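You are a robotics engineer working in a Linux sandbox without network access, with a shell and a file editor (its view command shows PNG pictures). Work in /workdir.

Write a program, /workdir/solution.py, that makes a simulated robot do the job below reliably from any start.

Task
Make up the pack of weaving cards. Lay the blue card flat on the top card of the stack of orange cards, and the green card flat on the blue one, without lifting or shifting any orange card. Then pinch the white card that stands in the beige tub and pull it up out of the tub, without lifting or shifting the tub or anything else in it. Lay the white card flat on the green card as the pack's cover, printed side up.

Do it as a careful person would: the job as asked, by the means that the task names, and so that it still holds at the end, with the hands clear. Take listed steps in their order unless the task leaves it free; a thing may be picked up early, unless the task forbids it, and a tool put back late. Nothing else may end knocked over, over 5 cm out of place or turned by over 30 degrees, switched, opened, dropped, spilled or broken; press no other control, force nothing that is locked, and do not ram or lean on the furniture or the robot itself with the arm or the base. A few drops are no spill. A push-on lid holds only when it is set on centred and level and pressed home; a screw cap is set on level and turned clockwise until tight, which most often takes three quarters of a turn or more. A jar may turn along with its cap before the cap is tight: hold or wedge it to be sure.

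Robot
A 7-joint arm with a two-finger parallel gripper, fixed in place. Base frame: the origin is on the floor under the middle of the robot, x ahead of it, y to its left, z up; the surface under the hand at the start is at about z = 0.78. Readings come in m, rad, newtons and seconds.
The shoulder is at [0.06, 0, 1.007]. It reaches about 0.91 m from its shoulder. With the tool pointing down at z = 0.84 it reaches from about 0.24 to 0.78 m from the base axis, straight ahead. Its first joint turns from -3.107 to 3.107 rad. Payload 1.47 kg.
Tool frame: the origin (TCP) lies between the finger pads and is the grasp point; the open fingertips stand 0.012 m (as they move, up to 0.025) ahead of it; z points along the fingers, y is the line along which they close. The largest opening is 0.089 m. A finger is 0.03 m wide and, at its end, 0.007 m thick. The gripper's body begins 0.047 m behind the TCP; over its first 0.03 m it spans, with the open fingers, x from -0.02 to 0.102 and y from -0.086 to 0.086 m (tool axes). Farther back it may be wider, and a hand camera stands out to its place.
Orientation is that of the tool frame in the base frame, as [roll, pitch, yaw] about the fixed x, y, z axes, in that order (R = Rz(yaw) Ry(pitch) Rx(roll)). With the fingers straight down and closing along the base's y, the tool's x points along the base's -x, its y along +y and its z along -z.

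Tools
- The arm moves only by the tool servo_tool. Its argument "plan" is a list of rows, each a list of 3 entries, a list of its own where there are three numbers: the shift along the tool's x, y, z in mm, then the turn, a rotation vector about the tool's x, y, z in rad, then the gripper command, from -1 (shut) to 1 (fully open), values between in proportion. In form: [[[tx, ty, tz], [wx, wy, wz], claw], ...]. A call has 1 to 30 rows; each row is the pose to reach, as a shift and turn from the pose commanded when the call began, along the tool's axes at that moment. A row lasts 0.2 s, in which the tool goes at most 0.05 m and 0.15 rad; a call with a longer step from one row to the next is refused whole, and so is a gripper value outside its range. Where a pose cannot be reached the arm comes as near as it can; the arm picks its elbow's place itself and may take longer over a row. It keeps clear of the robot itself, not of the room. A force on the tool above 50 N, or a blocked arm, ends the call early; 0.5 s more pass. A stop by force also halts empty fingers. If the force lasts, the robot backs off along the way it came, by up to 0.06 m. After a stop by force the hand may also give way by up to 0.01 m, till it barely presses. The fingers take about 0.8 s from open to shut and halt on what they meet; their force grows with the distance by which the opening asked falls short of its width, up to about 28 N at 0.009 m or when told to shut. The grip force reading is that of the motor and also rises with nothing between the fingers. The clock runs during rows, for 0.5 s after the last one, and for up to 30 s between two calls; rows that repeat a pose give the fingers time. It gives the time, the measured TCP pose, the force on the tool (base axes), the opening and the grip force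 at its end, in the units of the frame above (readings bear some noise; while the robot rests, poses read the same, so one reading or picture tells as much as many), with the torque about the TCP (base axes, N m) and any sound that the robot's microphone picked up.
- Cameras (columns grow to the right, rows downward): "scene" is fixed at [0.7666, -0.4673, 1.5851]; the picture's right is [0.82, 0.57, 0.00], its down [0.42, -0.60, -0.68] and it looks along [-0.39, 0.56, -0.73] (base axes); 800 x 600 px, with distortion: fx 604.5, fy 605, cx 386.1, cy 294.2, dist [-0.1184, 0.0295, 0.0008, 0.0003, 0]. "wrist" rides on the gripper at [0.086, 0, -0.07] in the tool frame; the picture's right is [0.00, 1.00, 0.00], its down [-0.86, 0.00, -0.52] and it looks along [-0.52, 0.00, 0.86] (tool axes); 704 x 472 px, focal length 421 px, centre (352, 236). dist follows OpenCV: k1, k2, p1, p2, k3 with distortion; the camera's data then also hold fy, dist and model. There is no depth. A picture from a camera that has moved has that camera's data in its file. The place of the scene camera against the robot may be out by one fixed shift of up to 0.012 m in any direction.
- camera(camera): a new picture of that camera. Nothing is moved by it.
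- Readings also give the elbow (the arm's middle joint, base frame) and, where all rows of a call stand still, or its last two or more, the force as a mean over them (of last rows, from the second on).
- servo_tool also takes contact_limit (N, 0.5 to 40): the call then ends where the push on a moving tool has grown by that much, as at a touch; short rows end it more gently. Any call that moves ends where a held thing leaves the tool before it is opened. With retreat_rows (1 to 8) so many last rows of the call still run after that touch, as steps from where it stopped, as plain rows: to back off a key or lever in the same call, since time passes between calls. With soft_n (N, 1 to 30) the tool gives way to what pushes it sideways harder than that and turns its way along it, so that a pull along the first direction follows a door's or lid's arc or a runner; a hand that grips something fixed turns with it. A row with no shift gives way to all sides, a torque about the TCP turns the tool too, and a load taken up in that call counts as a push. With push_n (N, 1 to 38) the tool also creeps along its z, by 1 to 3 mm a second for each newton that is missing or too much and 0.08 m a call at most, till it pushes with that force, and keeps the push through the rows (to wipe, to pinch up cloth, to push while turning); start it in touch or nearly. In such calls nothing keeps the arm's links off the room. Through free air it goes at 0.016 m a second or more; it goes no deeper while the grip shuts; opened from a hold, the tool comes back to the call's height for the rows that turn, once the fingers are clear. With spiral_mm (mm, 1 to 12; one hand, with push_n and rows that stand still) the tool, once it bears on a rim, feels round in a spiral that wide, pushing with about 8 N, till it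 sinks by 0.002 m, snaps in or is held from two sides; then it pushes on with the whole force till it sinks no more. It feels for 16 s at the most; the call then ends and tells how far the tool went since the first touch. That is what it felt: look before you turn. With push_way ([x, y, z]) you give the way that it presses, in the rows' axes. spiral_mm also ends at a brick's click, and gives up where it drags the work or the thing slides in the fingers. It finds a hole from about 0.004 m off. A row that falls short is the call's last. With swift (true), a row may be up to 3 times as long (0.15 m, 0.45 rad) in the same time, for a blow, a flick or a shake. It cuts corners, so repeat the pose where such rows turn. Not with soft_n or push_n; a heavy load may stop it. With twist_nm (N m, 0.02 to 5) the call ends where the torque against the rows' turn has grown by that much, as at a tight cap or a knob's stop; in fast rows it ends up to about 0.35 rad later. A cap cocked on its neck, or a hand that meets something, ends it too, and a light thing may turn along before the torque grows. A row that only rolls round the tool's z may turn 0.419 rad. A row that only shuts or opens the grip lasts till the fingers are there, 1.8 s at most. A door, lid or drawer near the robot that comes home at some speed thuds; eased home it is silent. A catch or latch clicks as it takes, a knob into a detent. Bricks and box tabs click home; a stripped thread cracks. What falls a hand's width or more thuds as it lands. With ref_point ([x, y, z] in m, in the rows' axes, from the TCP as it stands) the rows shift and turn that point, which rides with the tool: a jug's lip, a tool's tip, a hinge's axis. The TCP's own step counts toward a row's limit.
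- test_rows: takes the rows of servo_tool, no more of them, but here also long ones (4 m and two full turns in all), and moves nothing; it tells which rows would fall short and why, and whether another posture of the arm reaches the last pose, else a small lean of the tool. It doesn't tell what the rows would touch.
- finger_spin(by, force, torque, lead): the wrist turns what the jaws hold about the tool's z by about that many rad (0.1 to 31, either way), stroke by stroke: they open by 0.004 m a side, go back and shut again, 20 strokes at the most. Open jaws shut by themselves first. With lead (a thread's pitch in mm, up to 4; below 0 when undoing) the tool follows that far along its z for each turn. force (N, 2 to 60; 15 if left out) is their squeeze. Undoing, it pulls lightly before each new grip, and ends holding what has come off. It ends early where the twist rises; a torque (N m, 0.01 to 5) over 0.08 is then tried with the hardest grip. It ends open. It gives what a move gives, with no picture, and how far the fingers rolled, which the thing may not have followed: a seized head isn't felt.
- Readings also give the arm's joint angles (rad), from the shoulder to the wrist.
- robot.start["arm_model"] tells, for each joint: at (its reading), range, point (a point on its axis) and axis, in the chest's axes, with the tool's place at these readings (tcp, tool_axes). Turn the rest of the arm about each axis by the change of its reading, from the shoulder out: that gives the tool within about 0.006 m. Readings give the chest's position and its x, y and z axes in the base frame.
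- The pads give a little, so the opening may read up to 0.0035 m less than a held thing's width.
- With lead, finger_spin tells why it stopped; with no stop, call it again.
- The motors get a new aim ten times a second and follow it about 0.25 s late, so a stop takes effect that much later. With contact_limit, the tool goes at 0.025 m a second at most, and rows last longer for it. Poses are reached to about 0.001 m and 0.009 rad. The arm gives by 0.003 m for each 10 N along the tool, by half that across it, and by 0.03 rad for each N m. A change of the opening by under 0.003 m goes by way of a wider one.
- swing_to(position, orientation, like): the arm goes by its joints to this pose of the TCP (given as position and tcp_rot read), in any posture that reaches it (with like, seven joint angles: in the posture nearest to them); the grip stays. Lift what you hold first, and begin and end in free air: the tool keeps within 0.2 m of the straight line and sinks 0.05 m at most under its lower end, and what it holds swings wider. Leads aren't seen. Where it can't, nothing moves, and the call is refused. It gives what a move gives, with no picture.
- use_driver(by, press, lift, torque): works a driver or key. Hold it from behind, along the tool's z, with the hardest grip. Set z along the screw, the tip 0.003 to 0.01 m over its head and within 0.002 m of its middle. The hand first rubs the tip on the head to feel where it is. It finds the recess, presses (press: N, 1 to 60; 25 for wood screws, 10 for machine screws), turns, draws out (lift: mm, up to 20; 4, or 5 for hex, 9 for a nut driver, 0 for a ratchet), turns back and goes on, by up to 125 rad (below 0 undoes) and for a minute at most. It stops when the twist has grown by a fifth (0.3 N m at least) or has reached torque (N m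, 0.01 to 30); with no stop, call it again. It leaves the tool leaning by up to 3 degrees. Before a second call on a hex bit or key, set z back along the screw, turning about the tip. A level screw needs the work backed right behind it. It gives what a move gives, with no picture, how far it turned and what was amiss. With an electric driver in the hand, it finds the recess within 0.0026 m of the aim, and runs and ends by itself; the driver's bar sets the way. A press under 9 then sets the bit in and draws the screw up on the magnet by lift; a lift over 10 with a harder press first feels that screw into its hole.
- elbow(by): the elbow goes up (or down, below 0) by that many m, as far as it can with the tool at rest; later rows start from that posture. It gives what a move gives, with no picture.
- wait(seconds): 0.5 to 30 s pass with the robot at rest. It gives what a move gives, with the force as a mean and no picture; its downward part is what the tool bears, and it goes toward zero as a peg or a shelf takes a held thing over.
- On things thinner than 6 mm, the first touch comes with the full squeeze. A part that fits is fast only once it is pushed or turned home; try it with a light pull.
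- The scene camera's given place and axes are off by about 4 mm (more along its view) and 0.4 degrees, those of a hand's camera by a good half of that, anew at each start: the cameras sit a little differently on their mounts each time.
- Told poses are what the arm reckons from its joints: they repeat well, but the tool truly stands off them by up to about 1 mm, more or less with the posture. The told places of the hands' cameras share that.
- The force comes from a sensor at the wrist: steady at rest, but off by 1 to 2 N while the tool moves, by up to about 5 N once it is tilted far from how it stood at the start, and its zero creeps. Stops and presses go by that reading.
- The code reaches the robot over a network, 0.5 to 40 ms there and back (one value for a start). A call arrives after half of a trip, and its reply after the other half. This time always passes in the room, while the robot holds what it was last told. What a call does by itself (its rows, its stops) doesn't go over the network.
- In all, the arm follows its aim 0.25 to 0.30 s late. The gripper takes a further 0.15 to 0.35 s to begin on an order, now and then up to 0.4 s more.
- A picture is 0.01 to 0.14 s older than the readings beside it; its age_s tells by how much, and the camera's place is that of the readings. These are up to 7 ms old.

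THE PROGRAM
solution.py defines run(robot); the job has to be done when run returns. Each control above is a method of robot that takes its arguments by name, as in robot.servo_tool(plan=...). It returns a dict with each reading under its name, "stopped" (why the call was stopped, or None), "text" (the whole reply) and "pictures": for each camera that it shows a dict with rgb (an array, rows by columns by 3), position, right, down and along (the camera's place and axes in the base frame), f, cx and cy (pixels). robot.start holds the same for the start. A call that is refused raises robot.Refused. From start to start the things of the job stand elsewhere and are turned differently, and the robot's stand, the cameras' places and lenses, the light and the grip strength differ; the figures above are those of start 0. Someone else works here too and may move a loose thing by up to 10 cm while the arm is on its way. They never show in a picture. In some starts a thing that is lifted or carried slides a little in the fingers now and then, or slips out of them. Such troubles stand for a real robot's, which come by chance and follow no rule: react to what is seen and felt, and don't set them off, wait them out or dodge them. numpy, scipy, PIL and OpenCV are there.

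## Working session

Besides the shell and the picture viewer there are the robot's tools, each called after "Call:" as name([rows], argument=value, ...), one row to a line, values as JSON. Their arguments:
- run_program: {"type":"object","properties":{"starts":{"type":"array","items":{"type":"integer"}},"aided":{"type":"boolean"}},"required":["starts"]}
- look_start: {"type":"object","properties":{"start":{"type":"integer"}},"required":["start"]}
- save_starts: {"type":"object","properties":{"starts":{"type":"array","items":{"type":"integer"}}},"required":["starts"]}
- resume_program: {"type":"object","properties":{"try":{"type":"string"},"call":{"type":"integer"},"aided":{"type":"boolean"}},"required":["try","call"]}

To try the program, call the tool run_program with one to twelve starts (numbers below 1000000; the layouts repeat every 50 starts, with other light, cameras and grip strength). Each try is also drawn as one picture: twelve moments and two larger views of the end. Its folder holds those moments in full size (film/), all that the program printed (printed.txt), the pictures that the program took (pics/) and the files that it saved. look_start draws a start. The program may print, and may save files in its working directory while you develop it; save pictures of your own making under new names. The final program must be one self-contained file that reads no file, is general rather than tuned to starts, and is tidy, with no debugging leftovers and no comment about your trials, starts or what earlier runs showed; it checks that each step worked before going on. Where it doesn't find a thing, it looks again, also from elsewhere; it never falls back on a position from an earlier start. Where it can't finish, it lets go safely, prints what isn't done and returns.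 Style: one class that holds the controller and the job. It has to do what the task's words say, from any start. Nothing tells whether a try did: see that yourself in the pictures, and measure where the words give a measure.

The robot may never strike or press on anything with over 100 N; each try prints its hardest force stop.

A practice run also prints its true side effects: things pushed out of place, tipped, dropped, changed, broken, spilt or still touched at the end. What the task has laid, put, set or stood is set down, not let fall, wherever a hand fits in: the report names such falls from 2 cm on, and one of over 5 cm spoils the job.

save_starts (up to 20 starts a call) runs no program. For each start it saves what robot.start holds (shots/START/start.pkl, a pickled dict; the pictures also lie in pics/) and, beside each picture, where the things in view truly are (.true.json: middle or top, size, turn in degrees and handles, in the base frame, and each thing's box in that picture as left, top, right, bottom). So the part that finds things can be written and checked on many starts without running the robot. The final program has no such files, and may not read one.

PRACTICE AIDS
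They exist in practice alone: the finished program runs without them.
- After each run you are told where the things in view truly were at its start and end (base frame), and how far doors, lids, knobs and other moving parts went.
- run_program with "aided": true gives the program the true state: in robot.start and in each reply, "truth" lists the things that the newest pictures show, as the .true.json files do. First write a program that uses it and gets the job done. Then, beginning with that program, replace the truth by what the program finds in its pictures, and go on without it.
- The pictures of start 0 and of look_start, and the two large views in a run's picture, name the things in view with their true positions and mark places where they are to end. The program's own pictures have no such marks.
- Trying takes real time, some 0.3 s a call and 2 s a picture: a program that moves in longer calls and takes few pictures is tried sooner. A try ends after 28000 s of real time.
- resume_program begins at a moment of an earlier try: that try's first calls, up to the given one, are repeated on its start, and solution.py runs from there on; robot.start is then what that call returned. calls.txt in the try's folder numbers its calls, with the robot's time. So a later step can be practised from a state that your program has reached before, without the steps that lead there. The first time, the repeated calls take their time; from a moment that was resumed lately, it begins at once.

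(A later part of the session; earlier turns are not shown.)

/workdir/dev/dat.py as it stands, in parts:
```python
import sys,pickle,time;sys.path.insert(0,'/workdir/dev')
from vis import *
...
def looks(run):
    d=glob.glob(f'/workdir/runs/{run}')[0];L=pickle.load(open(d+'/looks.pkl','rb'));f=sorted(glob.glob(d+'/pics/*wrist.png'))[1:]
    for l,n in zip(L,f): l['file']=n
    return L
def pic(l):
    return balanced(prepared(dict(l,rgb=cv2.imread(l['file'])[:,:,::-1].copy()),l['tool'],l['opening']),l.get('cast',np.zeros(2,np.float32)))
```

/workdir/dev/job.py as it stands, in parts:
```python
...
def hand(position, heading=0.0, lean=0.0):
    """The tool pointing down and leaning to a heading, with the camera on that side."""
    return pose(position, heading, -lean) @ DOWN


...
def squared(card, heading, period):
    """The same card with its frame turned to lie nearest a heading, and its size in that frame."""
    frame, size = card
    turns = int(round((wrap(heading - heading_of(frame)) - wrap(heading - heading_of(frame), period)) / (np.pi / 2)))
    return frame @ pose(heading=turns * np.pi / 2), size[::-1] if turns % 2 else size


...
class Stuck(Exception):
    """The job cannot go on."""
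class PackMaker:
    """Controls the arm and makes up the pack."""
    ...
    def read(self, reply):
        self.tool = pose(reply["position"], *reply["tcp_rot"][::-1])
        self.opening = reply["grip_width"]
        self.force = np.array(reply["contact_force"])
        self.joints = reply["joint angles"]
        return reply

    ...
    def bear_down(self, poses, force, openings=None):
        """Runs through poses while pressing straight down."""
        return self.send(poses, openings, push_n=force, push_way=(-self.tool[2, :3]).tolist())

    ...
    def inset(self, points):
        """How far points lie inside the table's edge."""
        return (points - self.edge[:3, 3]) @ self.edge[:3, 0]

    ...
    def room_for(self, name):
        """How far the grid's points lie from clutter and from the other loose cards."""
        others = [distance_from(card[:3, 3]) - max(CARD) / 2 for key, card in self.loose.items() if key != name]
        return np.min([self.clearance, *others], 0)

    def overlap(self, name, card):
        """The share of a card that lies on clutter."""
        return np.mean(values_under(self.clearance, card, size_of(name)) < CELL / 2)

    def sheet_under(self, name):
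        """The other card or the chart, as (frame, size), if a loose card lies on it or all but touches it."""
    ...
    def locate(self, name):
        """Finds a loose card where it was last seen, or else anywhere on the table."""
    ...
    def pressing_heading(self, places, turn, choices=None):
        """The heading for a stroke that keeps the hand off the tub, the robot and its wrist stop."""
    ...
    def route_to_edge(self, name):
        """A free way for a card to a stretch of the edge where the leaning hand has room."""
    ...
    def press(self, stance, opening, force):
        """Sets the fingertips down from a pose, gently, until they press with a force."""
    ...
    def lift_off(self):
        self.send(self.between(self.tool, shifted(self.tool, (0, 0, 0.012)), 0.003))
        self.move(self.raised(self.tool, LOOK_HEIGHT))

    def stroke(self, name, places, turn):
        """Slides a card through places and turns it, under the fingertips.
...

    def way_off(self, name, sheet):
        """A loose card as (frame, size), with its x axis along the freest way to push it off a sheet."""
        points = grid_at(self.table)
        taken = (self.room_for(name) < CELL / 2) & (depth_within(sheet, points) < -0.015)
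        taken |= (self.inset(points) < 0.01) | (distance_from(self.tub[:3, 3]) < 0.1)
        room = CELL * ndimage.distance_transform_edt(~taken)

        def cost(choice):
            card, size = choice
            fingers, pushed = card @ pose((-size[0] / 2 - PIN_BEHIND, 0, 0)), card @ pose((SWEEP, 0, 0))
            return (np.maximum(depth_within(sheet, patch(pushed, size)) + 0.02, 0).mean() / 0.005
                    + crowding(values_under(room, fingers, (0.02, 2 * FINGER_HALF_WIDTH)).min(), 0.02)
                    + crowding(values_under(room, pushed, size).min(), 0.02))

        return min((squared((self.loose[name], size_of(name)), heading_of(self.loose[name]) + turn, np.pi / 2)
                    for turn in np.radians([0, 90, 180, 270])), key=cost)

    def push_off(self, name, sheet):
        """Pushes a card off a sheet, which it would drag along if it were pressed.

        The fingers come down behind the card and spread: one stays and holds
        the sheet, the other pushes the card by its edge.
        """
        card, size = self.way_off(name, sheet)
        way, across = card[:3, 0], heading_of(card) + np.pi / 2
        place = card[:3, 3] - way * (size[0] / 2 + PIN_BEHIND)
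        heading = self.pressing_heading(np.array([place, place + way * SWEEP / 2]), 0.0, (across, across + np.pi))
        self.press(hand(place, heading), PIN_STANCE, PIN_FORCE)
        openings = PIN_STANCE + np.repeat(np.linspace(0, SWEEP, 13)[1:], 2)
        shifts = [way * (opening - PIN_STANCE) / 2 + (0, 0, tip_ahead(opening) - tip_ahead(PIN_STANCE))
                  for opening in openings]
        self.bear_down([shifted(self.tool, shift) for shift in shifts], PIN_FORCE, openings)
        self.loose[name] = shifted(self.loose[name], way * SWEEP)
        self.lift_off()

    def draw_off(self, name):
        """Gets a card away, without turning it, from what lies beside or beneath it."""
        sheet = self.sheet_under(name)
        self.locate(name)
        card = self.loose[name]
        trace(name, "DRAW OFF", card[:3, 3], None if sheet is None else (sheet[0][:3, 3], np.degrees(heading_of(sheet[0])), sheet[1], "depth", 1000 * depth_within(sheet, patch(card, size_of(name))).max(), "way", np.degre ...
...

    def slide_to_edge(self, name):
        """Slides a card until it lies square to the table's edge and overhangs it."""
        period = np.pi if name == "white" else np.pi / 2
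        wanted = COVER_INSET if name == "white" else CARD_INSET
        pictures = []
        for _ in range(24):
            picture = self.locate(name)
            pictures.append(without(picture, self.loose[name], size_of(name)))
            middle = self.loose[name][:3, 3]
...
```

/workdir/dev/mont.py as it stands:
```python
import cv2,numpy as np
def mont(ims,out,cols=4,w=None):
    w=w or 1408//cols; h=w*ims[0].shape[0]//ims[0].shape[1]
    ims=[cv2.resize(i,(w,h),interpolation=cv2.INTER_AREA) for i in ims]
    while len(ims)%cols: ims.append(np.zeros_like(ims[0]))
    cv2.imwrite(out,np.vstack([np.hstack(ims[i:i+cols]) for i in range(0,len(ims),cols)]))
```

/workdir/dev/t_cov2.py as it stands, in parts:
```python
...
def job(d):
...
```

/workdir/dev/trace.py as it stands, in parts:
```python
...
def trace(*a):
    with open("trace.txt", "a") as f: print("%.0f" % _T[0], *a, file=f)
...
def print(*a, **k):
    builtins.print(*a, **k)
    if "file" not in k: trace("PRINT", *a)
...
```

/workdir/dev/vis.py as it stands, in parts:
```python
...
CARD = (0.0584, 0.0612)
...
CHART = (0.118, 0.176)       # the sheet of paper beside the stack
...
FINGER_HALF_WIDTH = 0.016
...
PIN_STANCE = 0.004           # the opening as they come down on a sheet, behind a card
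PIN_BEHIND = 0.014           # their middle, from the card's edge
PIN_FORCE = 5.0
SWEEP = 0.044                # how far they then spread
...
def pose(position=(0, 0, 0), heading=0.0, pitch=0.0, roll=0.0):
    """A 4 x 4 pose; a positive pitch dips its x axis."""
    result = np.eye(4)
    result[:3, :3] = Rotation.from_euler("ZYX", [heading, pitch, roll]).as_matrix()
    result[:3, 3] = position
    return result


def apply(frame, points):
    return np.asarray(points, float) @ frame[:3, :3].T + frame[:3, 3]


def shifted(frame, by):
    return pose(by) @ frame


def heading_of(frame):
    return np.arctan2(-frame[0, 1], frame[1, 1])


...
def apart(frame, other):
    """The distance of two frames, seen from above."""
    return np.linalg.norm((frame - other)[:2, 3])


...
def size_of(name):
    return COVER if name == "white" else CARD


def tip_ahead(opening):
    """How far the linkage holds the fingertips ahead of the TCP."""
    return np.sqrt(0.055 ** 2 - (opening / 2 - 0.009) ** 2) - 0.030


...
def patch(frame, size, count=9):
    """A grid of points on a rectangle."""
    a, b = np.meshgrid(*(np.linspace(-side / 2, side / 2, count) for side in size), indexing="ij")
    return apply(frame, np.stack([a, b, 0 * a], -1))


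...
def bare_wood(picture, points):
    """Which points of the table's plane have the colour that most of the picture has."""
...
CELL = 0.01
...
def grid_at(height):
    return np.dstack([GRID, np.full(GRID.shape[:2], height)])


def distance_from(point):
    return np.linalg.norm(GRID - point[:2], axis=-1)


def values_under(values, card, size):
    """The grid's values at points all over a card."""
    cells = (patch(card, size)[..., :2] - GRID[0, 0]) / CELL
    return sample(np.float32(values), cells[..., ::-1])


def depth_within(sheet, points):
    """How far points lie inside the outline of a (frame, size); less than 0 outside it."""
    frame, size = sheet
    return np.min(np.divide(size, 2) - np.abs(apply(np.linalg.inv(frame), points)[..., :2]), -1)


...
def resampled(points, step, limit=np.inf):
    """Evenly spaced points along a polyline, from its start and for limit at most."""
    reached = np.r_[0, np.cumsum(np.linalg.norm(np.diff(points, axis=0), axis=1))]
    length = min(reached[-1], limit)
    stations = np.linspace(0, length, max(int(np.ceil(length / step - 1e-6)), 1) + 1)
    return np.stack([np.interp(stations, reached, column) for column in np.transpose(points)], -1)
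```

View /tmp/f.png

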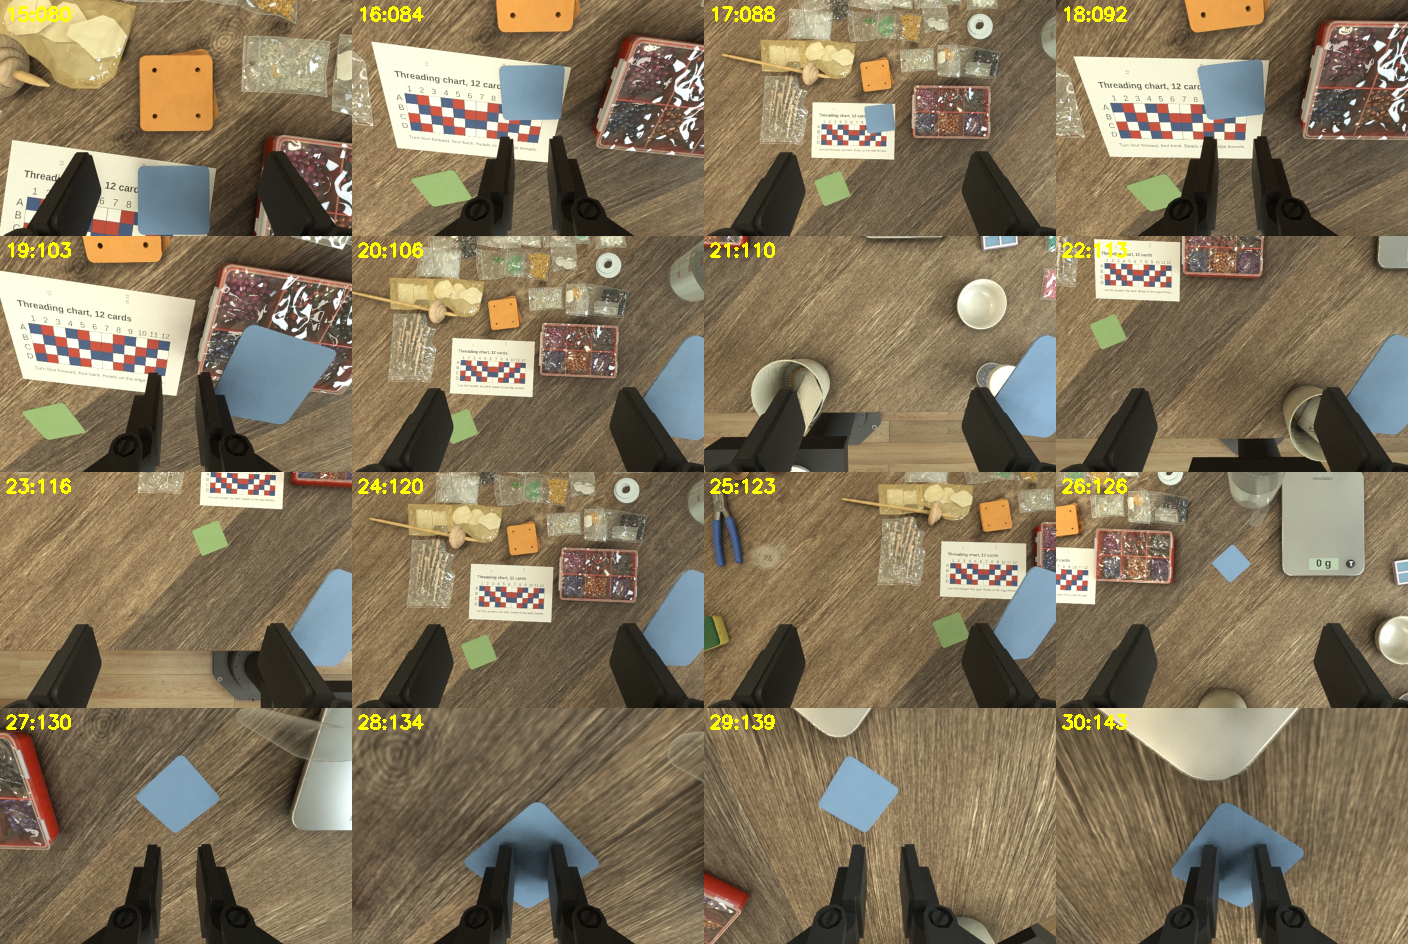

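```bash
cd /workdir && python3 - <<'E'
j=open('dev/job.py').read()
a=j.index('    def way_off(self, name, sheet):'); b=j.index('    def slide_to_edge(self, name):')
j=j[:a]+'''    def way_off(self, name, sheet):
        """A loose card as (frame, size), with its x axis along a free way off a sheet; None if there is none."""
        points = grid_at(self.table)
        taken = (self.room_for(name) < CELL / 2) & (depth_within(sheet, points) < -0.015)
        taken |= (self.inset(points) < 0.01) | (distance_from(self.tub[:3, 3]) < 0.09)
        room = CELL * ndimage.distance_transform_edt(~taken)

        def left_on(card, size, push=SWEEP):
            return np.maximum(depth_within(sheet, patch(card @ pose((push, 0, 0)), size)) + SWEEP, 0).mean()

        def is_free(card, size):
            fingers = card @ pose((-size[0] / 2 - PIN_BEHIND, 0, 0))
            return (values_under(room, fingers, (0.02, 2 * FINGER_HALF_WIDTH)).min() > 0.015
                    and values_under(room, card @ pose((SWEEP, 0, 0)), size).min() > 0.005
                    and left_on(card, size) < 0.8 * left_on(card, size, 0.0))

        ways = [squared((self.loose[name], size_of(name)), heading_of(self.loose[name]) + turn, np.pi / 2)
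                for turn in np.radians([0, 90, 180, 270])]
        return min((way for way in ways if is_free(*way)), key=lambda way: left_on(*way), default=None)

    def push_off(self, name, card, size):
        """Pushes a card along its x axis off a sheet, which it would drag along if it were pressed.

        The fingers come down behind the card and spread: one stays and holds
        the sheet, the other pushes the card by its edge.
        """
        ahead, across = card[:3, 0], heading_of(card) + np.pi / 2
        place = card[:3, 3] - ahead * (size[0] / 2 + PIN_BEHIND)
        heading = self.pressing_heading(np.array([place, place + ahead * SWEEP / 2]), 0.0, (across, across + np.pi))
        self.press(hand(place, heading), PIN_STANCE, PIN_FORCE)
        openings = PIN_STANCE + np.repeat(np.linspace(0, SWEEP, 13)[1:], 2)
        shifts = [ahead * (opening - PIN_STANCE) / 2 + (0, 0, tip_ahead(opening) - tip_ahead(PIN_STANCE))
                  for opening in openings]
        self.bear_down([shifted(self.tool, shift) for shift in shifts], PIN_FORCE, openings)
        self.loose[name] = shifted(card, ahead * SWEEP)
        self.lift_off()

    def draw_off(self, name):
        """Gets a card away, without turning it, from what lies beside or beneath it."""
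        sheet = self.sheet_under(name)
        self.locate(name)
        card = self.loose[name]
        way = None if sheet is None else self.way_off(name, sheet)
        trace(name, "DRAW OFF", card[:3, 3], None if sheet is None else (sheet[0][:3, 3], np.degrees(heading_of(sheet[0])), sheet[1], "depth", 1000 * depth_within(sheet, patch(card, size_of(name))).max(), "way", way and np.degrees(heading_of(way[0]))))
        covers_card = any(apart(card, other) < 0.03 for key, other in self.loose.items() if key != name)
        if covers_card or (way is None and apart(card, self.pack) < 0.25 and self.overlap(name, card) > 0.25):
            raise Stuck(f"the {name} card lies on something that would be dragged along with it")
        if way is not None:
            self.push_off(name, *way)
        else:
            route = self.route_to_edge(name)
            self.stroke(name, resampled([card[:2, 3], *route[3:], route[-1]], 0.004, 0.06), 0.0)

'''+j[b:]
j=j.replace("self.loose[name] = shifted(card, ahead * SWEEP)","self.loose[name] = shifted(self.loose[name], ahead * SWEEP)")
open('dev/job.py','w').write(j)
E
cat > dev/t_way.py <<'E'
# offline: which way does way_off choose, over the real layouts and over a grid of places on the chart
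import sys,types; sys.path.insert(0,'/workdir/dev')
from dat import *
ns={}; exec(open('/workdir/dev/vis.py').read()+"".join(l for l in open('/workdir/dev/job.py') if not l.strip().startswith('trace(')),ns)
globals().update(ns)
def maker(run):
    L=looks(run); l=[x for x in L if x['edge'] is not None][1]
    m=PackMaker.__new__(PackMaker); m.table=0.78; m.edge=l['edge']; m.tub=l['tub']; m.pack=l['pack']; m.loose=dict(l['loose'])
    ps=[pic(dict(x,cast=l['cast'])) for x in L[:4]]; points=grid_at(m.table)
    bare=np.any([bare_wood(p,points) for p in ps],0)
    bare|=(m.inset(points)<0.015)|(distance_from(m.tub[:3,3])<0.11)
    for card in m.loose.values(): bare|=np.abs(apply(np.linalg.inv(card),points)).max(-1)<max(CARD)/2+0.008
    m.clearance=CELL*ndimage.distance_transform_edt(bare)
    return m,(pose(m.pack[:3,3]*(1,1,0)+(-0.116,0.049,0.78),np.radians(-2)),CHART)
for run,n in (('073_start40','green'),('074_start234','green'),('074_start200','blue'),('074_start211','blue'),('074_start212','blue'),('074_start217','blue')):
    m,ch=maker(run); w=m.way_off(n,ch); print(run,w and round(np.degrees(heading_of(w[0]))), 'room',round(1000*values_under(m.room_for(n),m.loose[n],CARD).min()))
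for run in('074_start217','074_start212'):
  m,ch=maker(run); m.loose.pop('green')
  for hd in (7,45):
    print(run,'heading',hd)
    for x in np.arange(-0.06,-0.215,-0.02):
        row=[]
        for y in np.arange(0.16,-0.09,-0.02):
            m.loose['blue']=pose(m.pack[:3,3]*(1,1,0)+(x,y,0.78),np.radians(hd))
            if depth_within(ch,patch(m.loose['blue'],CARD)).max()<-0.003: row.append('   .'); continue
            w=m.way_off('blue',ch); row.append('%4d'%round(np.degrees(heading_of(w[0]))) if w else ('   S' if m.overlap('blue',m.loose['blue'])>0.25 else '   p'))
        print('%5.2f'%x,*row)
E
cd dev && python3 t_way.py
```

```text
073_start40 -178 room 10
074_start234 -144 room 11
074_start200 158 room 10
074_start211 149 room 12
074_start212 173 room 11
074_start217 -139 room 13
074_start217 heading 7
-0.06   97    p    S    S    S    S    S    S    S    S    S    S    .
-0.08    p   97   97   97    7    7    S  -83    S    S    S    S    .
-0.10    p    S    7    7    7    7    S  -83    S    S    S    S    .
-0.12    7    7    S -173 -173 -173 -173 -173  -83 -173 -173    S    .
-0.14    p -173 -173 -173 -173 -173 -173 -173 -173 -173 -173    p    .
-0.16   97   97 -173 -173 -173 -173 -173 -173 -173 -173 -173    p    .
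-0.18   97   97 -173 -173 -173 -173 -173 -173 -173 -173 -173  -83    .
-0.20 -173 -173 -173 -173 -173 -173 -173 -173 -173 -173 -173 -173    .
074_start217 heading 45
-0.06    p    p    S    S    S    S    S    S    S    S    S    p    S
-0.08    p    S  -45   45   45   45   45    S    S    S    S    S    S
-0.10   45    S   45   45   45   45   45   45  -45    S    S    S    S
-0.12    p    S   45  135  135  135 -135 -135 -135 -135    S    S    S
-0.14    p    S  135  135  135  135  135 -135 -135 -135 -135 -135    p
-0.16  135  135  135  135  135  135  135  135 -135 -135 -135 -135    p
-0.18  135  135  135  135  135  135  135  135  135 -135 -135 -135 -135
-0.20    .  135  135  135  135  135  135  135  135  135 -135 -135    .
074_start212 heading 7
-0.06    p    S    S    S    S    S    S    S    S    S    p    p    .
-0.08    p    S    S    S    S    S    S  -83    S    S    S    S    .
-0.10   97    S   97    7    7    7    S  -83    S    S    S    S    .
-0.12   97   97   97   97 -173 -173 -173 -173  -83 -173 -173    S    .
-0.14   97   97   97 -173 -173 -173 -173 -173 -173 -173 -173    p    .
-0.16   97   97 -173 -173 -173 -173 -173 -173 -173 -173 -173    p    .
-0.18   97 -173 -173 -173 -173 -173 -173 -173 -173 -173 -173  -83    .
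-0.20 -173 -173 -173 -173 -173 -173 -173 -173 -173 -173 -173 -173    .
074_start212 heading 45
-0.06    p    S    S    S    S    S    S    S    S    S    p    p    S
-0.08    p    S    S  -45   45    S   45    S    S    S    S    S    S
-0.10    p    S  135  135   45   45   45   45 -135    S    S    S    S
-0.12  135  135  135  135  135  135 -135 -135 -135 -135    S    S    S
-0.14  135  135  135  135  135  135  135 -135 -135 -135 -135    p    p
-0.16  135  135  135  135  135  135  135  135 -135 -135 -135 -135    p
-0.18  135  135  135  135  135  135  135  135  135 -135 -135 -135 -135
-0.20    .  135  135  135  135  135  135  135  135  135 -135 -135    .
```

```bash
cd /workdir; ls dev | head -100; wc -l dev/head.py dev/vis.py dev/job.py; cat dev/final.sh; cat dev/head.py
```

```text
__pycache__
a.png
build.sh
chart.py
clean_052.py
clean_058.py
clean_066.py
dat.py
data
exp1.py
exp11.py
exp12.py
exp2.py
exp3.py
exp4.py
exp5.py
exp6.py
exp7.py
exp8.py
exp9.py
film.py
final.sh
h.py
head.py
job.py
job_018.py
job_021.py
job_024.py
job_027.py
job_037.py
job_056.py
job_058.py
job_066.py
kin.py
last.sh
lint.py
m0.png
m1.png
m121.png
m134.png
m138.png
m171.png
m2.png
mkexp10.py
mkexp11.py
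mont.py
stats.py
sum.py
t_a1.py
t_a2.py
t_a3.py
t_a4.py
t_a5.py
t_c.py
t_cal.py
t_ch.py
t_chart.py
t_cov.py
t_cov2.py
t_d.py
t_e.py
t_e2.py
t_f2.py
t_fing.py
t_h.py
t_hh.py
t_hv.py
t_hw.py
t_l.py
t_m.py
t_mv.py
t_n.py
t_op.py
t_ov.py
t_pw.py
t_q.py
t_r.py
t_sz.py
t_tub.py
t_v.py
t_w.py
t_way.py
t_wp.py
t_z.py
table.py
tints.pkl
trace.py
vis.py
vis_021.py
vis_024.py
vis_027.py
vis_037.py
vis_056.py
vis_058.py
vis_066.py
w0.png
    8 dev/head.py
  579 dev/vis.py
  761 dev/job.py
 1348 total
cd /workdir/dev && (cat head.py vis.py; grep -v '^ *trace(' job.py) > ../solution.py && python3 lint.py
"""Makes up the pack of weaving cards.

The wrist camera finds the table's edge, the cards, the stack and the tub. A
card that lies flat is slid under the fingertips until it overhangs the edge,
pinched there by its two sides and set down on the pack. The white card is
pinched by its sides over the rim of the tub, drawn up and set down likewise.
Each step is checked in a picture, and a card that gets away is fetched again.
"""
```

```bash
cd /workdir; sed -n 1,420p dev/job.py
```

```text
# ----------------------------------------------------------- the hand's poses

DOWN = pose(roll=np.pi)


def hand(position, heading=0.0, lean=0.0):
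    """The tool pointing down and leaning to a heading, with the camera on that side."""
    return pose(position, heading, -lean) @ DOWN


def hand_heading(tool):
    return heading_of(tool @ DOWN)


def bearing(position):
    """The direction of a place from the shoulder."""
    return np.arctan2(position[1], position[0] - SHOULDER[0])


def twist_of(tool):
    """How far the wrist is turned from having the camera on its far side."""
    return wrap(hand_heading(tool) - bearing(tool[:3, 3]))


def within_reach(tool):
    """The pose, leaned about the TCP if it is too far or too near for the arm as it is."""
    outward = pose(tool[:3, 3], bearing(tool[:3, 3]))
    for lean in sorted(0.02 * np.arange(-15, 35), key=abs):
        leaned = outward @ pose(pitch=-lean) @ np.linalg.inv(outward) @ tool
        wrist = apply(leaned, (0, 0, -WRIST_BEHIND)) - WRIST_OFFSET * outward[:3, 0]
        if ARM_FOLDED < np.linalg.norm(wrist - SHOULDER) < ARM_LENGTH:
            break
    return leaned


def pinch_pose(card, along, lean, opening, deeper=0.0):
    """The tool whose fingertips cross a card's plane at its sides, along from its middle."""
    return card @ hand((along, 0, 0), 0, lean) @ pose((-deeper, 0, -tip_ahead(opening)))


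def lowest_fingertip(tool, opening, short=0.0):
    return apply(tool, [(x, y, tip_ahead(opening) - short) for y in (-opening / 2, opening / 2)
                        for x in (-FINGER_HALF_WIDTH, FINGER_HALF_WIDTH)])[:, 2].min()


def squared(card, heading, period):
    """The same card with its frame turned to lie nearest a heading, and its size in that frame."""
    frame, size = card
    turns = int(round((wrap(heading - heading_of(frame)) - wrap(heading - heading_of(frame), period)) / (np.pi / 2)))
    return frame @ pose(heading=turns * np.pi / 2), size[::-1] if turns % 2 else size


class Setback(Exception):
    """A step has not worked; the card is to be found again."""


class Stuck(Exception):
    """The job cannot go on."""


class PackMaker:
    """Controls the arm and makes up the pack."""

    def __init__(self, robot):
        self.robot = robot
        self.read(robot.start)
        self.asked = FULL_OPENING
        self.camera = np.linalg.inv(self.tool) @ camera_pose(robot.start["pictures"]["wrist"])
        self.calibrated = False
        self.cast = np.zeros(2, np.float32)
        self.table = TABLE_HEIGHT
        self.table_felt = False
        self.edge = self.tub = self.pack = self.clearance = None
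        self.loose = {}
        self.held = None
        self.top = "orange"
        self.to_lay = ["blue", "green", "white"]

    # ------------------------------------------------------------ controller

    def read(self, reply):
        self.tool = pose(reply["position"], *reply["tcp_rot"][::-1])
        self.opening = reply["grip_width"]
        self.force = np.array(reply["contact_force"])
        self.joints = reply["joint angles"]
        return reply

    def send(self, poses, openings=None, **options):
        """Runs through tool poses, a row each; returns why it stopped early, if it did."""
        openings = [self.asked] * len(poses) if openings is None else openings
        claws = np.clip(2 * np.array(openings) / FULL_OPENING - 1, -1, 1).tolist()
        origin, self.asked = self.tool, openings[-1]
        for first in range(0, len(poses), 30):
            steps = [np.linalg.inv(origin) @ goal for goal in poses[first:first + 30]]
            plan = [[(1000 * step[:3, 3]).tolist(), Rotation.from_matrix(step[:3, :3]).as_rotvec().tolist(), claw]
                    for step, claw in zip(steps, claws[first:])]
            reply = self.read(self.robot.servo_tool(plan=plan, **options))
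            if reply["stopped"]:
                return reply["stopped"]
            origin = origin @ steps[-1]
        return None

    def between(self, start, end, step):
        """Poses from start to end that don't take the wrist through its stop."""
        first, last = hand_heading(start), hand_heading(end)
        turn = wrap(last - first)
        if abs(turn) > 0.5:
            twist = wrap(twist_of(start) + self.joints[6]) - self.joints[6]
            turn = twist_of(end) - twist + bearing(end[:3, 3]) - bearing(start[:3, 3])
        lean = [Rotation.from_matrix((pose(heading=-h) @ tool)[:3, :3]) for h, tool in ((first, start), (last, end))]
        change = (lean[0].inv() * lean[1]).as_rotvec()
        shift = end[:3, 3] - start[:3, 3]
        count = max(np.linalg.norm(shift) / step, (abs(turn) + np.linalg.norm(change)) / 0.13, 1)
        poses = []
        for part in np.linspace(0, 1, int(np.ceil(count)) + 1)[1:]:
            goal = pose(start[:3, 3] + part * shift, first + part * turn)
            goal[:3, :3] = goal[:3, :3] @ (lean[0] * Rotation.from_rotvec(part * change)).as_matrix()
            poses.append(goal)
        return poses

    def move(self, *goals, step=0.04, opening=None):
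        """Moves through free air, and makes sure that it has arrived."""
        if opening is not None:
            self.asked = opening
        poses = []
        for goal in goals:
            poses += self.between(poses[-1] if poses else self.tool, goal, step)
        stopped = self.send(poses)
        if stopped and "left the tool" in stopped:
            if self.held is not None:
                raise Setback("the card has left the fingers")
            stopped = self.send(self.between(self.tool, goals[-1], step))
        miss = np.linalg.inv(goals[-1]) @ self.tool
        if stopped or np.linalg.norm(miss[:3, 3]) > 0.008 or Rotation.from_matrix(miss[:3, :3]).magnitude() > 0.08:
            raise Setback(f"the hand has not arrived ({stopped or 'out of reach'})")

    def feel(self, goal, limit=4.0):
        """Moves gently; returns whether something was touched on the way."""
        return self.send(self.between(self.tool, goal, 0.004), contact_limit=limit) is not None

    def bear_down(self, poses, force, openings=None):
        """Runs through poses while pressing straight down."""
        return self.send(poses, openings, push_n=force, push_way=(-self.tool[2, :3]).tolist())

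    def grip(self, opening):
        self.asked = opening
        self.send([self.tool] * 3)

    def raised(self, tool, height):
        """The pose lifted, if need be, to a height over the table."""
        return within_reach(shifted(tool, (0, 0, max(self.table + height - tool[2, 3], 0))))

    def swing(self, goal):
        """Goes high over a pose in the plain posture, elbow up, in which the arm's readings are truest."""
        goal = self.raised(goal, SWING_HEIGHT)
        if self.tool[2, 3] < self.table + SWING_HEIGHT - 0.01:
            self.send(self.between(self.tool, self.raised(self.tool, SWING_HEIGHT), 0.04))
        plain = [float(bearing(goal[:3, 3])), 0, 0, 2, 0, 1, float(-twist_of(goal))]
        try:
            self.read(self.robot.swing_to(position=goal[:3, 3].tolist(), like=plain,
                                          orientation=Rotation.from_matrix(goal[:3, :3]).as_euler("xyz").tolist()))
        except self.robot.Refused:
            trace("REFUSED")
            self.move(goal)

    def travel(self, goal, opening=None):
        """Moves to a pose by a way that passes over everything on the table."""
        distance = apart(goal, self.tool)
        turn = abs(wrap(hand_heading(goal) - hand_heading(self.tool)))
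        if distance > 0.2 or turn > 1.0 or abs(self.joints[2]) > 1.2:
            self.swing(goal)
        else:
            height = LOOK_HEIGHT if distance < 0.04 else SAFE_HEIGHT
            try:
                self.move(self.raised(self.tool, height), self.raised(goal, height))
            except Setback:
                self.swing(goal)
        self.move(within_reach(goal), opening=opening)

    def look(self):
        """A wrist picture, with the camera's place corrected by where it sees the fingers."""
        picture = self.robot.camera(camera="wrist")["pictures"]["wrist"]
        if not self.calibrated:
            seeming, quality = fit_outline(prepared(picture), self.tool, finger_outline(self.opening),
                                           (0.005, 0.005, 0.005, 0.004, 0.004, 0.004), (24, 12, 5, 3, 2))
            if quality > 0.8:
                self.camera, self.calibrated = np.linalg.inv(seeming) @ camera_pose(picture), True
        camera = zip(("right", "down", "along", "position"), (self.tool @ self.camera)[:3].T)
        return balanced(prepared(dict(picture, **dict(camera)), self.tool, self.opening), self.cast)

    def viewpoint(self, place, height, heading=0.0):
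        """The pose that aims the camera at a place on the table, as steeply as the arm has room for."""
        upright = np.arctan2(-self.camera[0, 2], self.camera[2, 2])
        for lean in np.linspace(upright, 0, 11):
            tool = hand((0, 0, 0), heading, lean)
            camera = tool @ self.camera
            tool[:3, 3] = np.r_[place[:2], self.table] + camera[:3, 2] * height / camera[2, 2] - camera[:3, 3]
            if np.linalg.norm((apply(tool, (0, 0, -WRIST_BEHIND)) - SHOULDER)[:2]) > 0.31:
                break
        return tool

    def look_down(self, place, height, heading=0.0):
        self.travel(self.viewpoint(place, height, heading), FULL_OPENING)
        return self.look()

    # --------------------------------------------------------- finding things

    def survey(self):
        """Finds the table's edge, the cards, the stack, the tub and the bare parts of the table."""
        pictures = [self.look_down(spot, SURVEY_HEIGHT) for spot in VIEWPOINTS[:4]]
        cast = colour_cast(pictures)
        self.cast, pictures = self.cast + cast, [balanced(picture, cast) for picture in pictures]
        trace("cast", self.cast)
        seen = {name: [] for name in ("blue", "green", "orange", "tub")}
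        for index, spot in enumerate(VIEWPOINTS):
            if index == len(pictures):
                pictures.append(self.look_down(spot, SURVEY_HEIGHT))
            for name in ("blue", "green"):
                seen[name] += find_cards(pictures[index], name, self.table + CARD_THICKNESS)
            seen["orange"] += find_cards(pictures[index], "orange", self.table + 0.01)
            seen["tub"] += find_tubs(pictures[index], self.table + TUB_HEIGHT)
            found = {name: best_of(sightings, 0.55) for name, sightings in seen.items()}
            if index + 1 == len(pictures) and all(frame is not None for frame in found.values()):
                break
        else:
            raise Stuck("not found: " + ", ".join(name for name, frame in found.items() if frame is None))
        self.tub, self.pack = found.pop("tub"), found.pop("orange")
        self.loose = found
        self.edge, contrast = find_edge(pictures, pose((0.28, 0.1, self.table)), 0.15, 0.6, 0.05, 0.0015)
        if contrast < 1.5:
            raise Stuck("the table's edge was not found")
        points = grid_at(self.table)
        bare = np.any([bare_wood(picture, points) for picture in pictures], 0)
        bare |= (self.inset(points) < 0.015) | (distance_from(self.tub[:3, 3]) < 0.11)
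        for card in self.loose.values():
            bare |= np.abs(apply(np.linalg.inv(card), points)).max(-1) < max(CARD) / 2 + 0.008
        self.clearance = CELL * ndimage.distance_transform_edt(bare)

    def inset(self, points):
        """How far points lie inside the table's edge."""
        return (points - self.edge[:3, 3]) @ self.edge[:3, 0]

    def measure_edge(self, pictures, place):
        """Refines the table's edge beside a place."""
        guess = shifted(self.edge, self.edge[:3, 1] * ((place - self.edge[:3, 3]) @ self.edge[:3, 1]))
        guess[2, 3] = self.table
        edge, contrast = find_edge(pictures, guess, 0.005, 0.13, 0.007, 0.0004)
        if contrast > 1.5:
            self.edge = edge

    def room_for(self, name):
        """How far the grid's points lie from clutter and from the other loose cards."""
        others = [distance_from(card[:3, 3]) - max(CARD) / 2 for key, card in self.loose.items() if key != name]
        return np.min([self.clearance, *others], 0)

    def overlap(self, name, card):
        """The share of a card that lies on clutter."""
        return np.mean(values_under(self.clearance, card, size_of(name)) < CELL / 2)

    def sheet_under(self, name):
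        """The other card or the chart, as (frame, size), if a loose card lies on it or all but touches it."""
        card = self.loose[name]
        charts = find_charts(self.look_down(card[:3, 3], SURVEY_HEIGHT), self.table)
        chart = best_of([(frame, quality) for frame, quality in charts if apart(frame, card) < 0.2], 0.6)
        sheets = [(other, CARD) for key, other in self.loose.items() if key != name]
        for sheet in sheets if chart is None else [*sheets, (chart, CHART)]:
            if depth_within(sheet, patch(card, size_of(name))).max() > -0.003:
                return sheet
        return None

    def look_at_pack(self, height):
        heading = heading_of(self.pack)
        return self.look_down(self.pack[:3, 3] - 0.02 * unit(heading), height, heading)

    def near_pack(self, picture, name, radius, freedom):
        """All that may be this card at the pack's height and within a radius of its place."""
        return [(card, quality) for card, quality in find_cards(picture, name, self.pack[2, 3], freedom)
                if apart(card, self.pack) < radius and abs((card - self.pack)[2, 3]) < 0.006]

    def sight_pack(self, picture):
        """Takes the pack's place from its top card; returns whether that lies uncovered."""
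        top = best_of(self.near_pack(picture, self.top, 0.12, LEVEL), 0.65)
        trace("on pack top", self.top, None if top is None else (top - self.pack)[:3, 3] * 1000)
        if top is not None:
            self.pack = squared((top, CARD), heading_of(self.pack), np.pi / 2)[0]
        return top is not None

    def loose_cards(self, picture, name):
        """All that may be this card on the table; other pale things have been there from the start."""
        return [(card, quality) for card, quality in find_cards(picture, name, self.table + CARD_THICKNESS)
                if name != "white" or (self.overlap(name, card) < 0.6 and quality > 0.45)]

    def inspect(self, name, near):
        """Looks closely at a loose card, with the hand placed for pressing on it."""
        for least in (0.7, 0.7, 0.55):
            place = np.r_[near[:2, 3], self.table + (0.2 if name == "white" else LOOK_HEIGHT)]
            goal = hand(place, self.pressing_heading(place[None], 0.0))
            if np.linalg.norm((goal - self.tool)[:3, 3]) > 0.02:
                self.travel(self.raised(goal, SAFE_HEIGHT) if apart(near, self.tub) < 0.11 else goal, STANCE)
            picture = self.look()
            sightings = self.loose_cards(picture, name)
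            card, near = best_of(sightings, least), best_of(sightings, 0.12)
            if card is not None:
                for other in self.loose.keys() - {name}:
                    self.loose[other] = best_of(self.loose_cards(picture, other), 0.7, self.loose[other])
                self.loose[name] = card
                return picture
            if near is None:
                break
        return None

    def locate(self, name):
        """Finds a loose card where it was last seen, or else anywhere on the table."""
        last = self.loose[name]
        for spot in [None, np.clip(last[:2, 3], (0.38, -0.4), (0.68, 0.55)), *VIEWPOINTS]:
            hint = last if spot is None else best_of(self.loose_cards(self.look_down(spot, SURVEY_HEIGHT), name), 0.4)
            picture = None if hint is None else self.inspect(name, hint)
            if picture is not None:
                return picture
        raise Setback("it is nowhere to be seen")

    def locate_tub(self, heading):
        """Finds the tub where it was last seen, or else anywhere; returns a picture from over it."""
        for spot in [None, self.tub[:2, 3], *VIEWPOINTS]:
            hint = self.tub if spot is None else best_of(
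                find_tubs(self.look_down(spot, SURVEY_HEIGHT), self.table + TUB_HEIGHT), 0.4)
            for _ in range(2 if hint is not None else 0):
                picture = self.look_down(hint[:3, 3], 0.32, heading)
                tub = best_of(find_tubs(picture, self.table + TUB_HEIGHT), 0.4)
                trace("tub", [round(float(q), 2) for _, q in find_tubs(picture, self.table + TUB_HEIGHT)])
                if tub is None:
                    break
                centred, self.tub, hint = apart(tub, hint) < 0.025, tub, tub
                if centred:
                    return picture
        raise Setback("the tub is nowhere to be seen")

    # ------------------------------------------- sliding a card to the edge

    def pressing_heading(self, places, turn, choices=None):
        """The heading for a stroke that keeps the hand off the tub, the robot and its wrist stop."""
        places = places[:, :2]

        def cost(heading):
            headings = heading + np.linspace(0, turn, len(places))
            ahead = np.stack([np.cos(headings), np.sin(headings)], -1)
            to_tub = self.tub[:2, 3] - places
            x, y = np.sum(to_tub * ahead, 1), to_tub[:, 1] * ahead[:, 0] - to_tub[:, 0] * ahead[:, 1]
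            gap = np.hypot(x - np.clip(x, -0.04, 0.105), np.maximum(np.abs(y) - 0.06, 0)).min() - TUB_REACH
            twist = np.abs(wrap(headings - bearing(places.T))).max()
            camera = np.linalg.norm(places + 0.1 * ahead - SHOULDER[:2], axis=1).min()
            return (crowding(gap, 0.035) + crowding(camera, 0.19) + 100 * (twist > 2.7)
                    + 0.3 * twist ** 2 + 0.3 * abs(wrap(heading - hand_heading(self.tool))))

        return min(choices or hand_heading(self.tool) + np.radians(np.arange(0, 360, 10)), key=cost)

    def route_to_edge(self, name):
        """A free way for a card to a stretch of the edge where the leaning hand has room."""
        card = self.loose[name][:3, 3]
        radius = np.linalg.norm(size_of(name)) / 2
        inset = self.inset(grid_at(self.table))
        others = sum(crowding(distance_from(other[:3, 3]), radius + 0.06)
                     for key, other in self.loose.items() if key != name)
        reach = np.linalg.norm(GRID, axis=-1)
        cost = (1 + others + 3 * crowding(distance_from(self.tub[:3, 3]), 0.15) + 3 * crowding(reach, 0.29)
                + crowding(self.clearance, radius + 0.015) + crowding(inset, 0.04) + 3 * crowding(-reach, -0.74))
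        behind = self.tub[:3, 3] + 0.075 * self.edge[:3, 0]
        berth = (others + 3 * crowding(distance_from(behind), 0.2) + crowding(self.clearance, 0.1)
                 + 3 * crowding(np.abs(GRID[..., 1]), 0.32) + 3 * crowding(-np.abs(GRID[..., 1]), -0.6))
        end_cost = 0.05 * berth + 0.3 * distance_from(self.pack[:3, 3]) + 1e6 * (np.abs(inset - 0.04) > 0.0051)
        return cheapest_route(card, cost, end_cost)

    def press(self, stance, opening, force):
        """Sets the fingertips down from a pose, gently, until they press with a force."""
        hover = self.raised(stance, 0.05)
        gap = lowest_fingertip(hover, opening) - self.table - CARD_THICKNESS
        hover[2, 3] += (0.004 if self.table_felt else 0.015) - gap
        self.move(self.raised(hover, LOOK_HEIGHT), shifted(hover, (0, 0, 0.015)), opening=opening)
        if self.feel(hover) and self.table_felt:
            raise Setback("something stands in the fingers' way")
        for _ in range(3):
            if self.bear_down([self.tool] * 8, force):
                break
            if self.force[2] > force / 2:
                return
        raise Setback("the fingers have found no hold")

    def lift_off(self):
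        self.send(self.between(self.tool, shifted(self.tool, (0, 0, 0.012)), 0.003))
        self.move(self.raised(self.tool, LOOK_HEIGHT))

    def stroke(self, name, places, turn):
        """Slides a card through places and turns it, under the fingertips.

        If the card has been moved away meanwhile, they only lift again. The
        first upright press on a card also tells the table's height.
        """
        grasps = places + 0.008 * self.edge[:2, 0] * (self.inset(np.r_[places[-1], self.table]) < 0.03)
        self.press(hand((*grasps[0], self.table), self.pressing_heading(grasps, turn)), STANCE, PRESS_FORCE)
        if agreement(self.look(), name, self.loose[name]) > (0.6 if name == "white" else 0.75):
            if tilt_of(self.tool @ DOWN) < 0.03 and not self.table_felt:
                self.table = self.tool[2, 3] - tip_ahead(self.opening) - CARD_THICKNESS
                self.table_felt = True
            motions = [pose((*place, 0), angle) @ pose((*-places[0], 0))
                       for place, angle in zip(places[1:], np.linspace(0, turn, len(places))[1:])]
            self.bear_down([motion @ self.tool for motion in motions], PRESS_FORCE)
            self.loose[name] = motions[-1] @ self.loose[name]
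        self.lift_off()

    def way_off(self, name, sheet):
        """A loose card as (frame, size), with its x axis along a free way off a sheet; None if there is none."""
        points = grid_at(self.table)
        taken = (self.room_for(name) < CELL / 2) & (depth_within(sheet, points) < -0.015)
        taken |= (self.inset(points) < 0.01) | (distance_from(self.tub[:3, 3]) < 0.09)
        room = CELL * ndimage.distance_transform_edt(~taken)

        def left_on(card, size, push=SWEEP):
            return np.maximum(depth_within(sheet, patch(card @ pose((push, 0, 0)), size)) + SWEEP, 0).mean()
```

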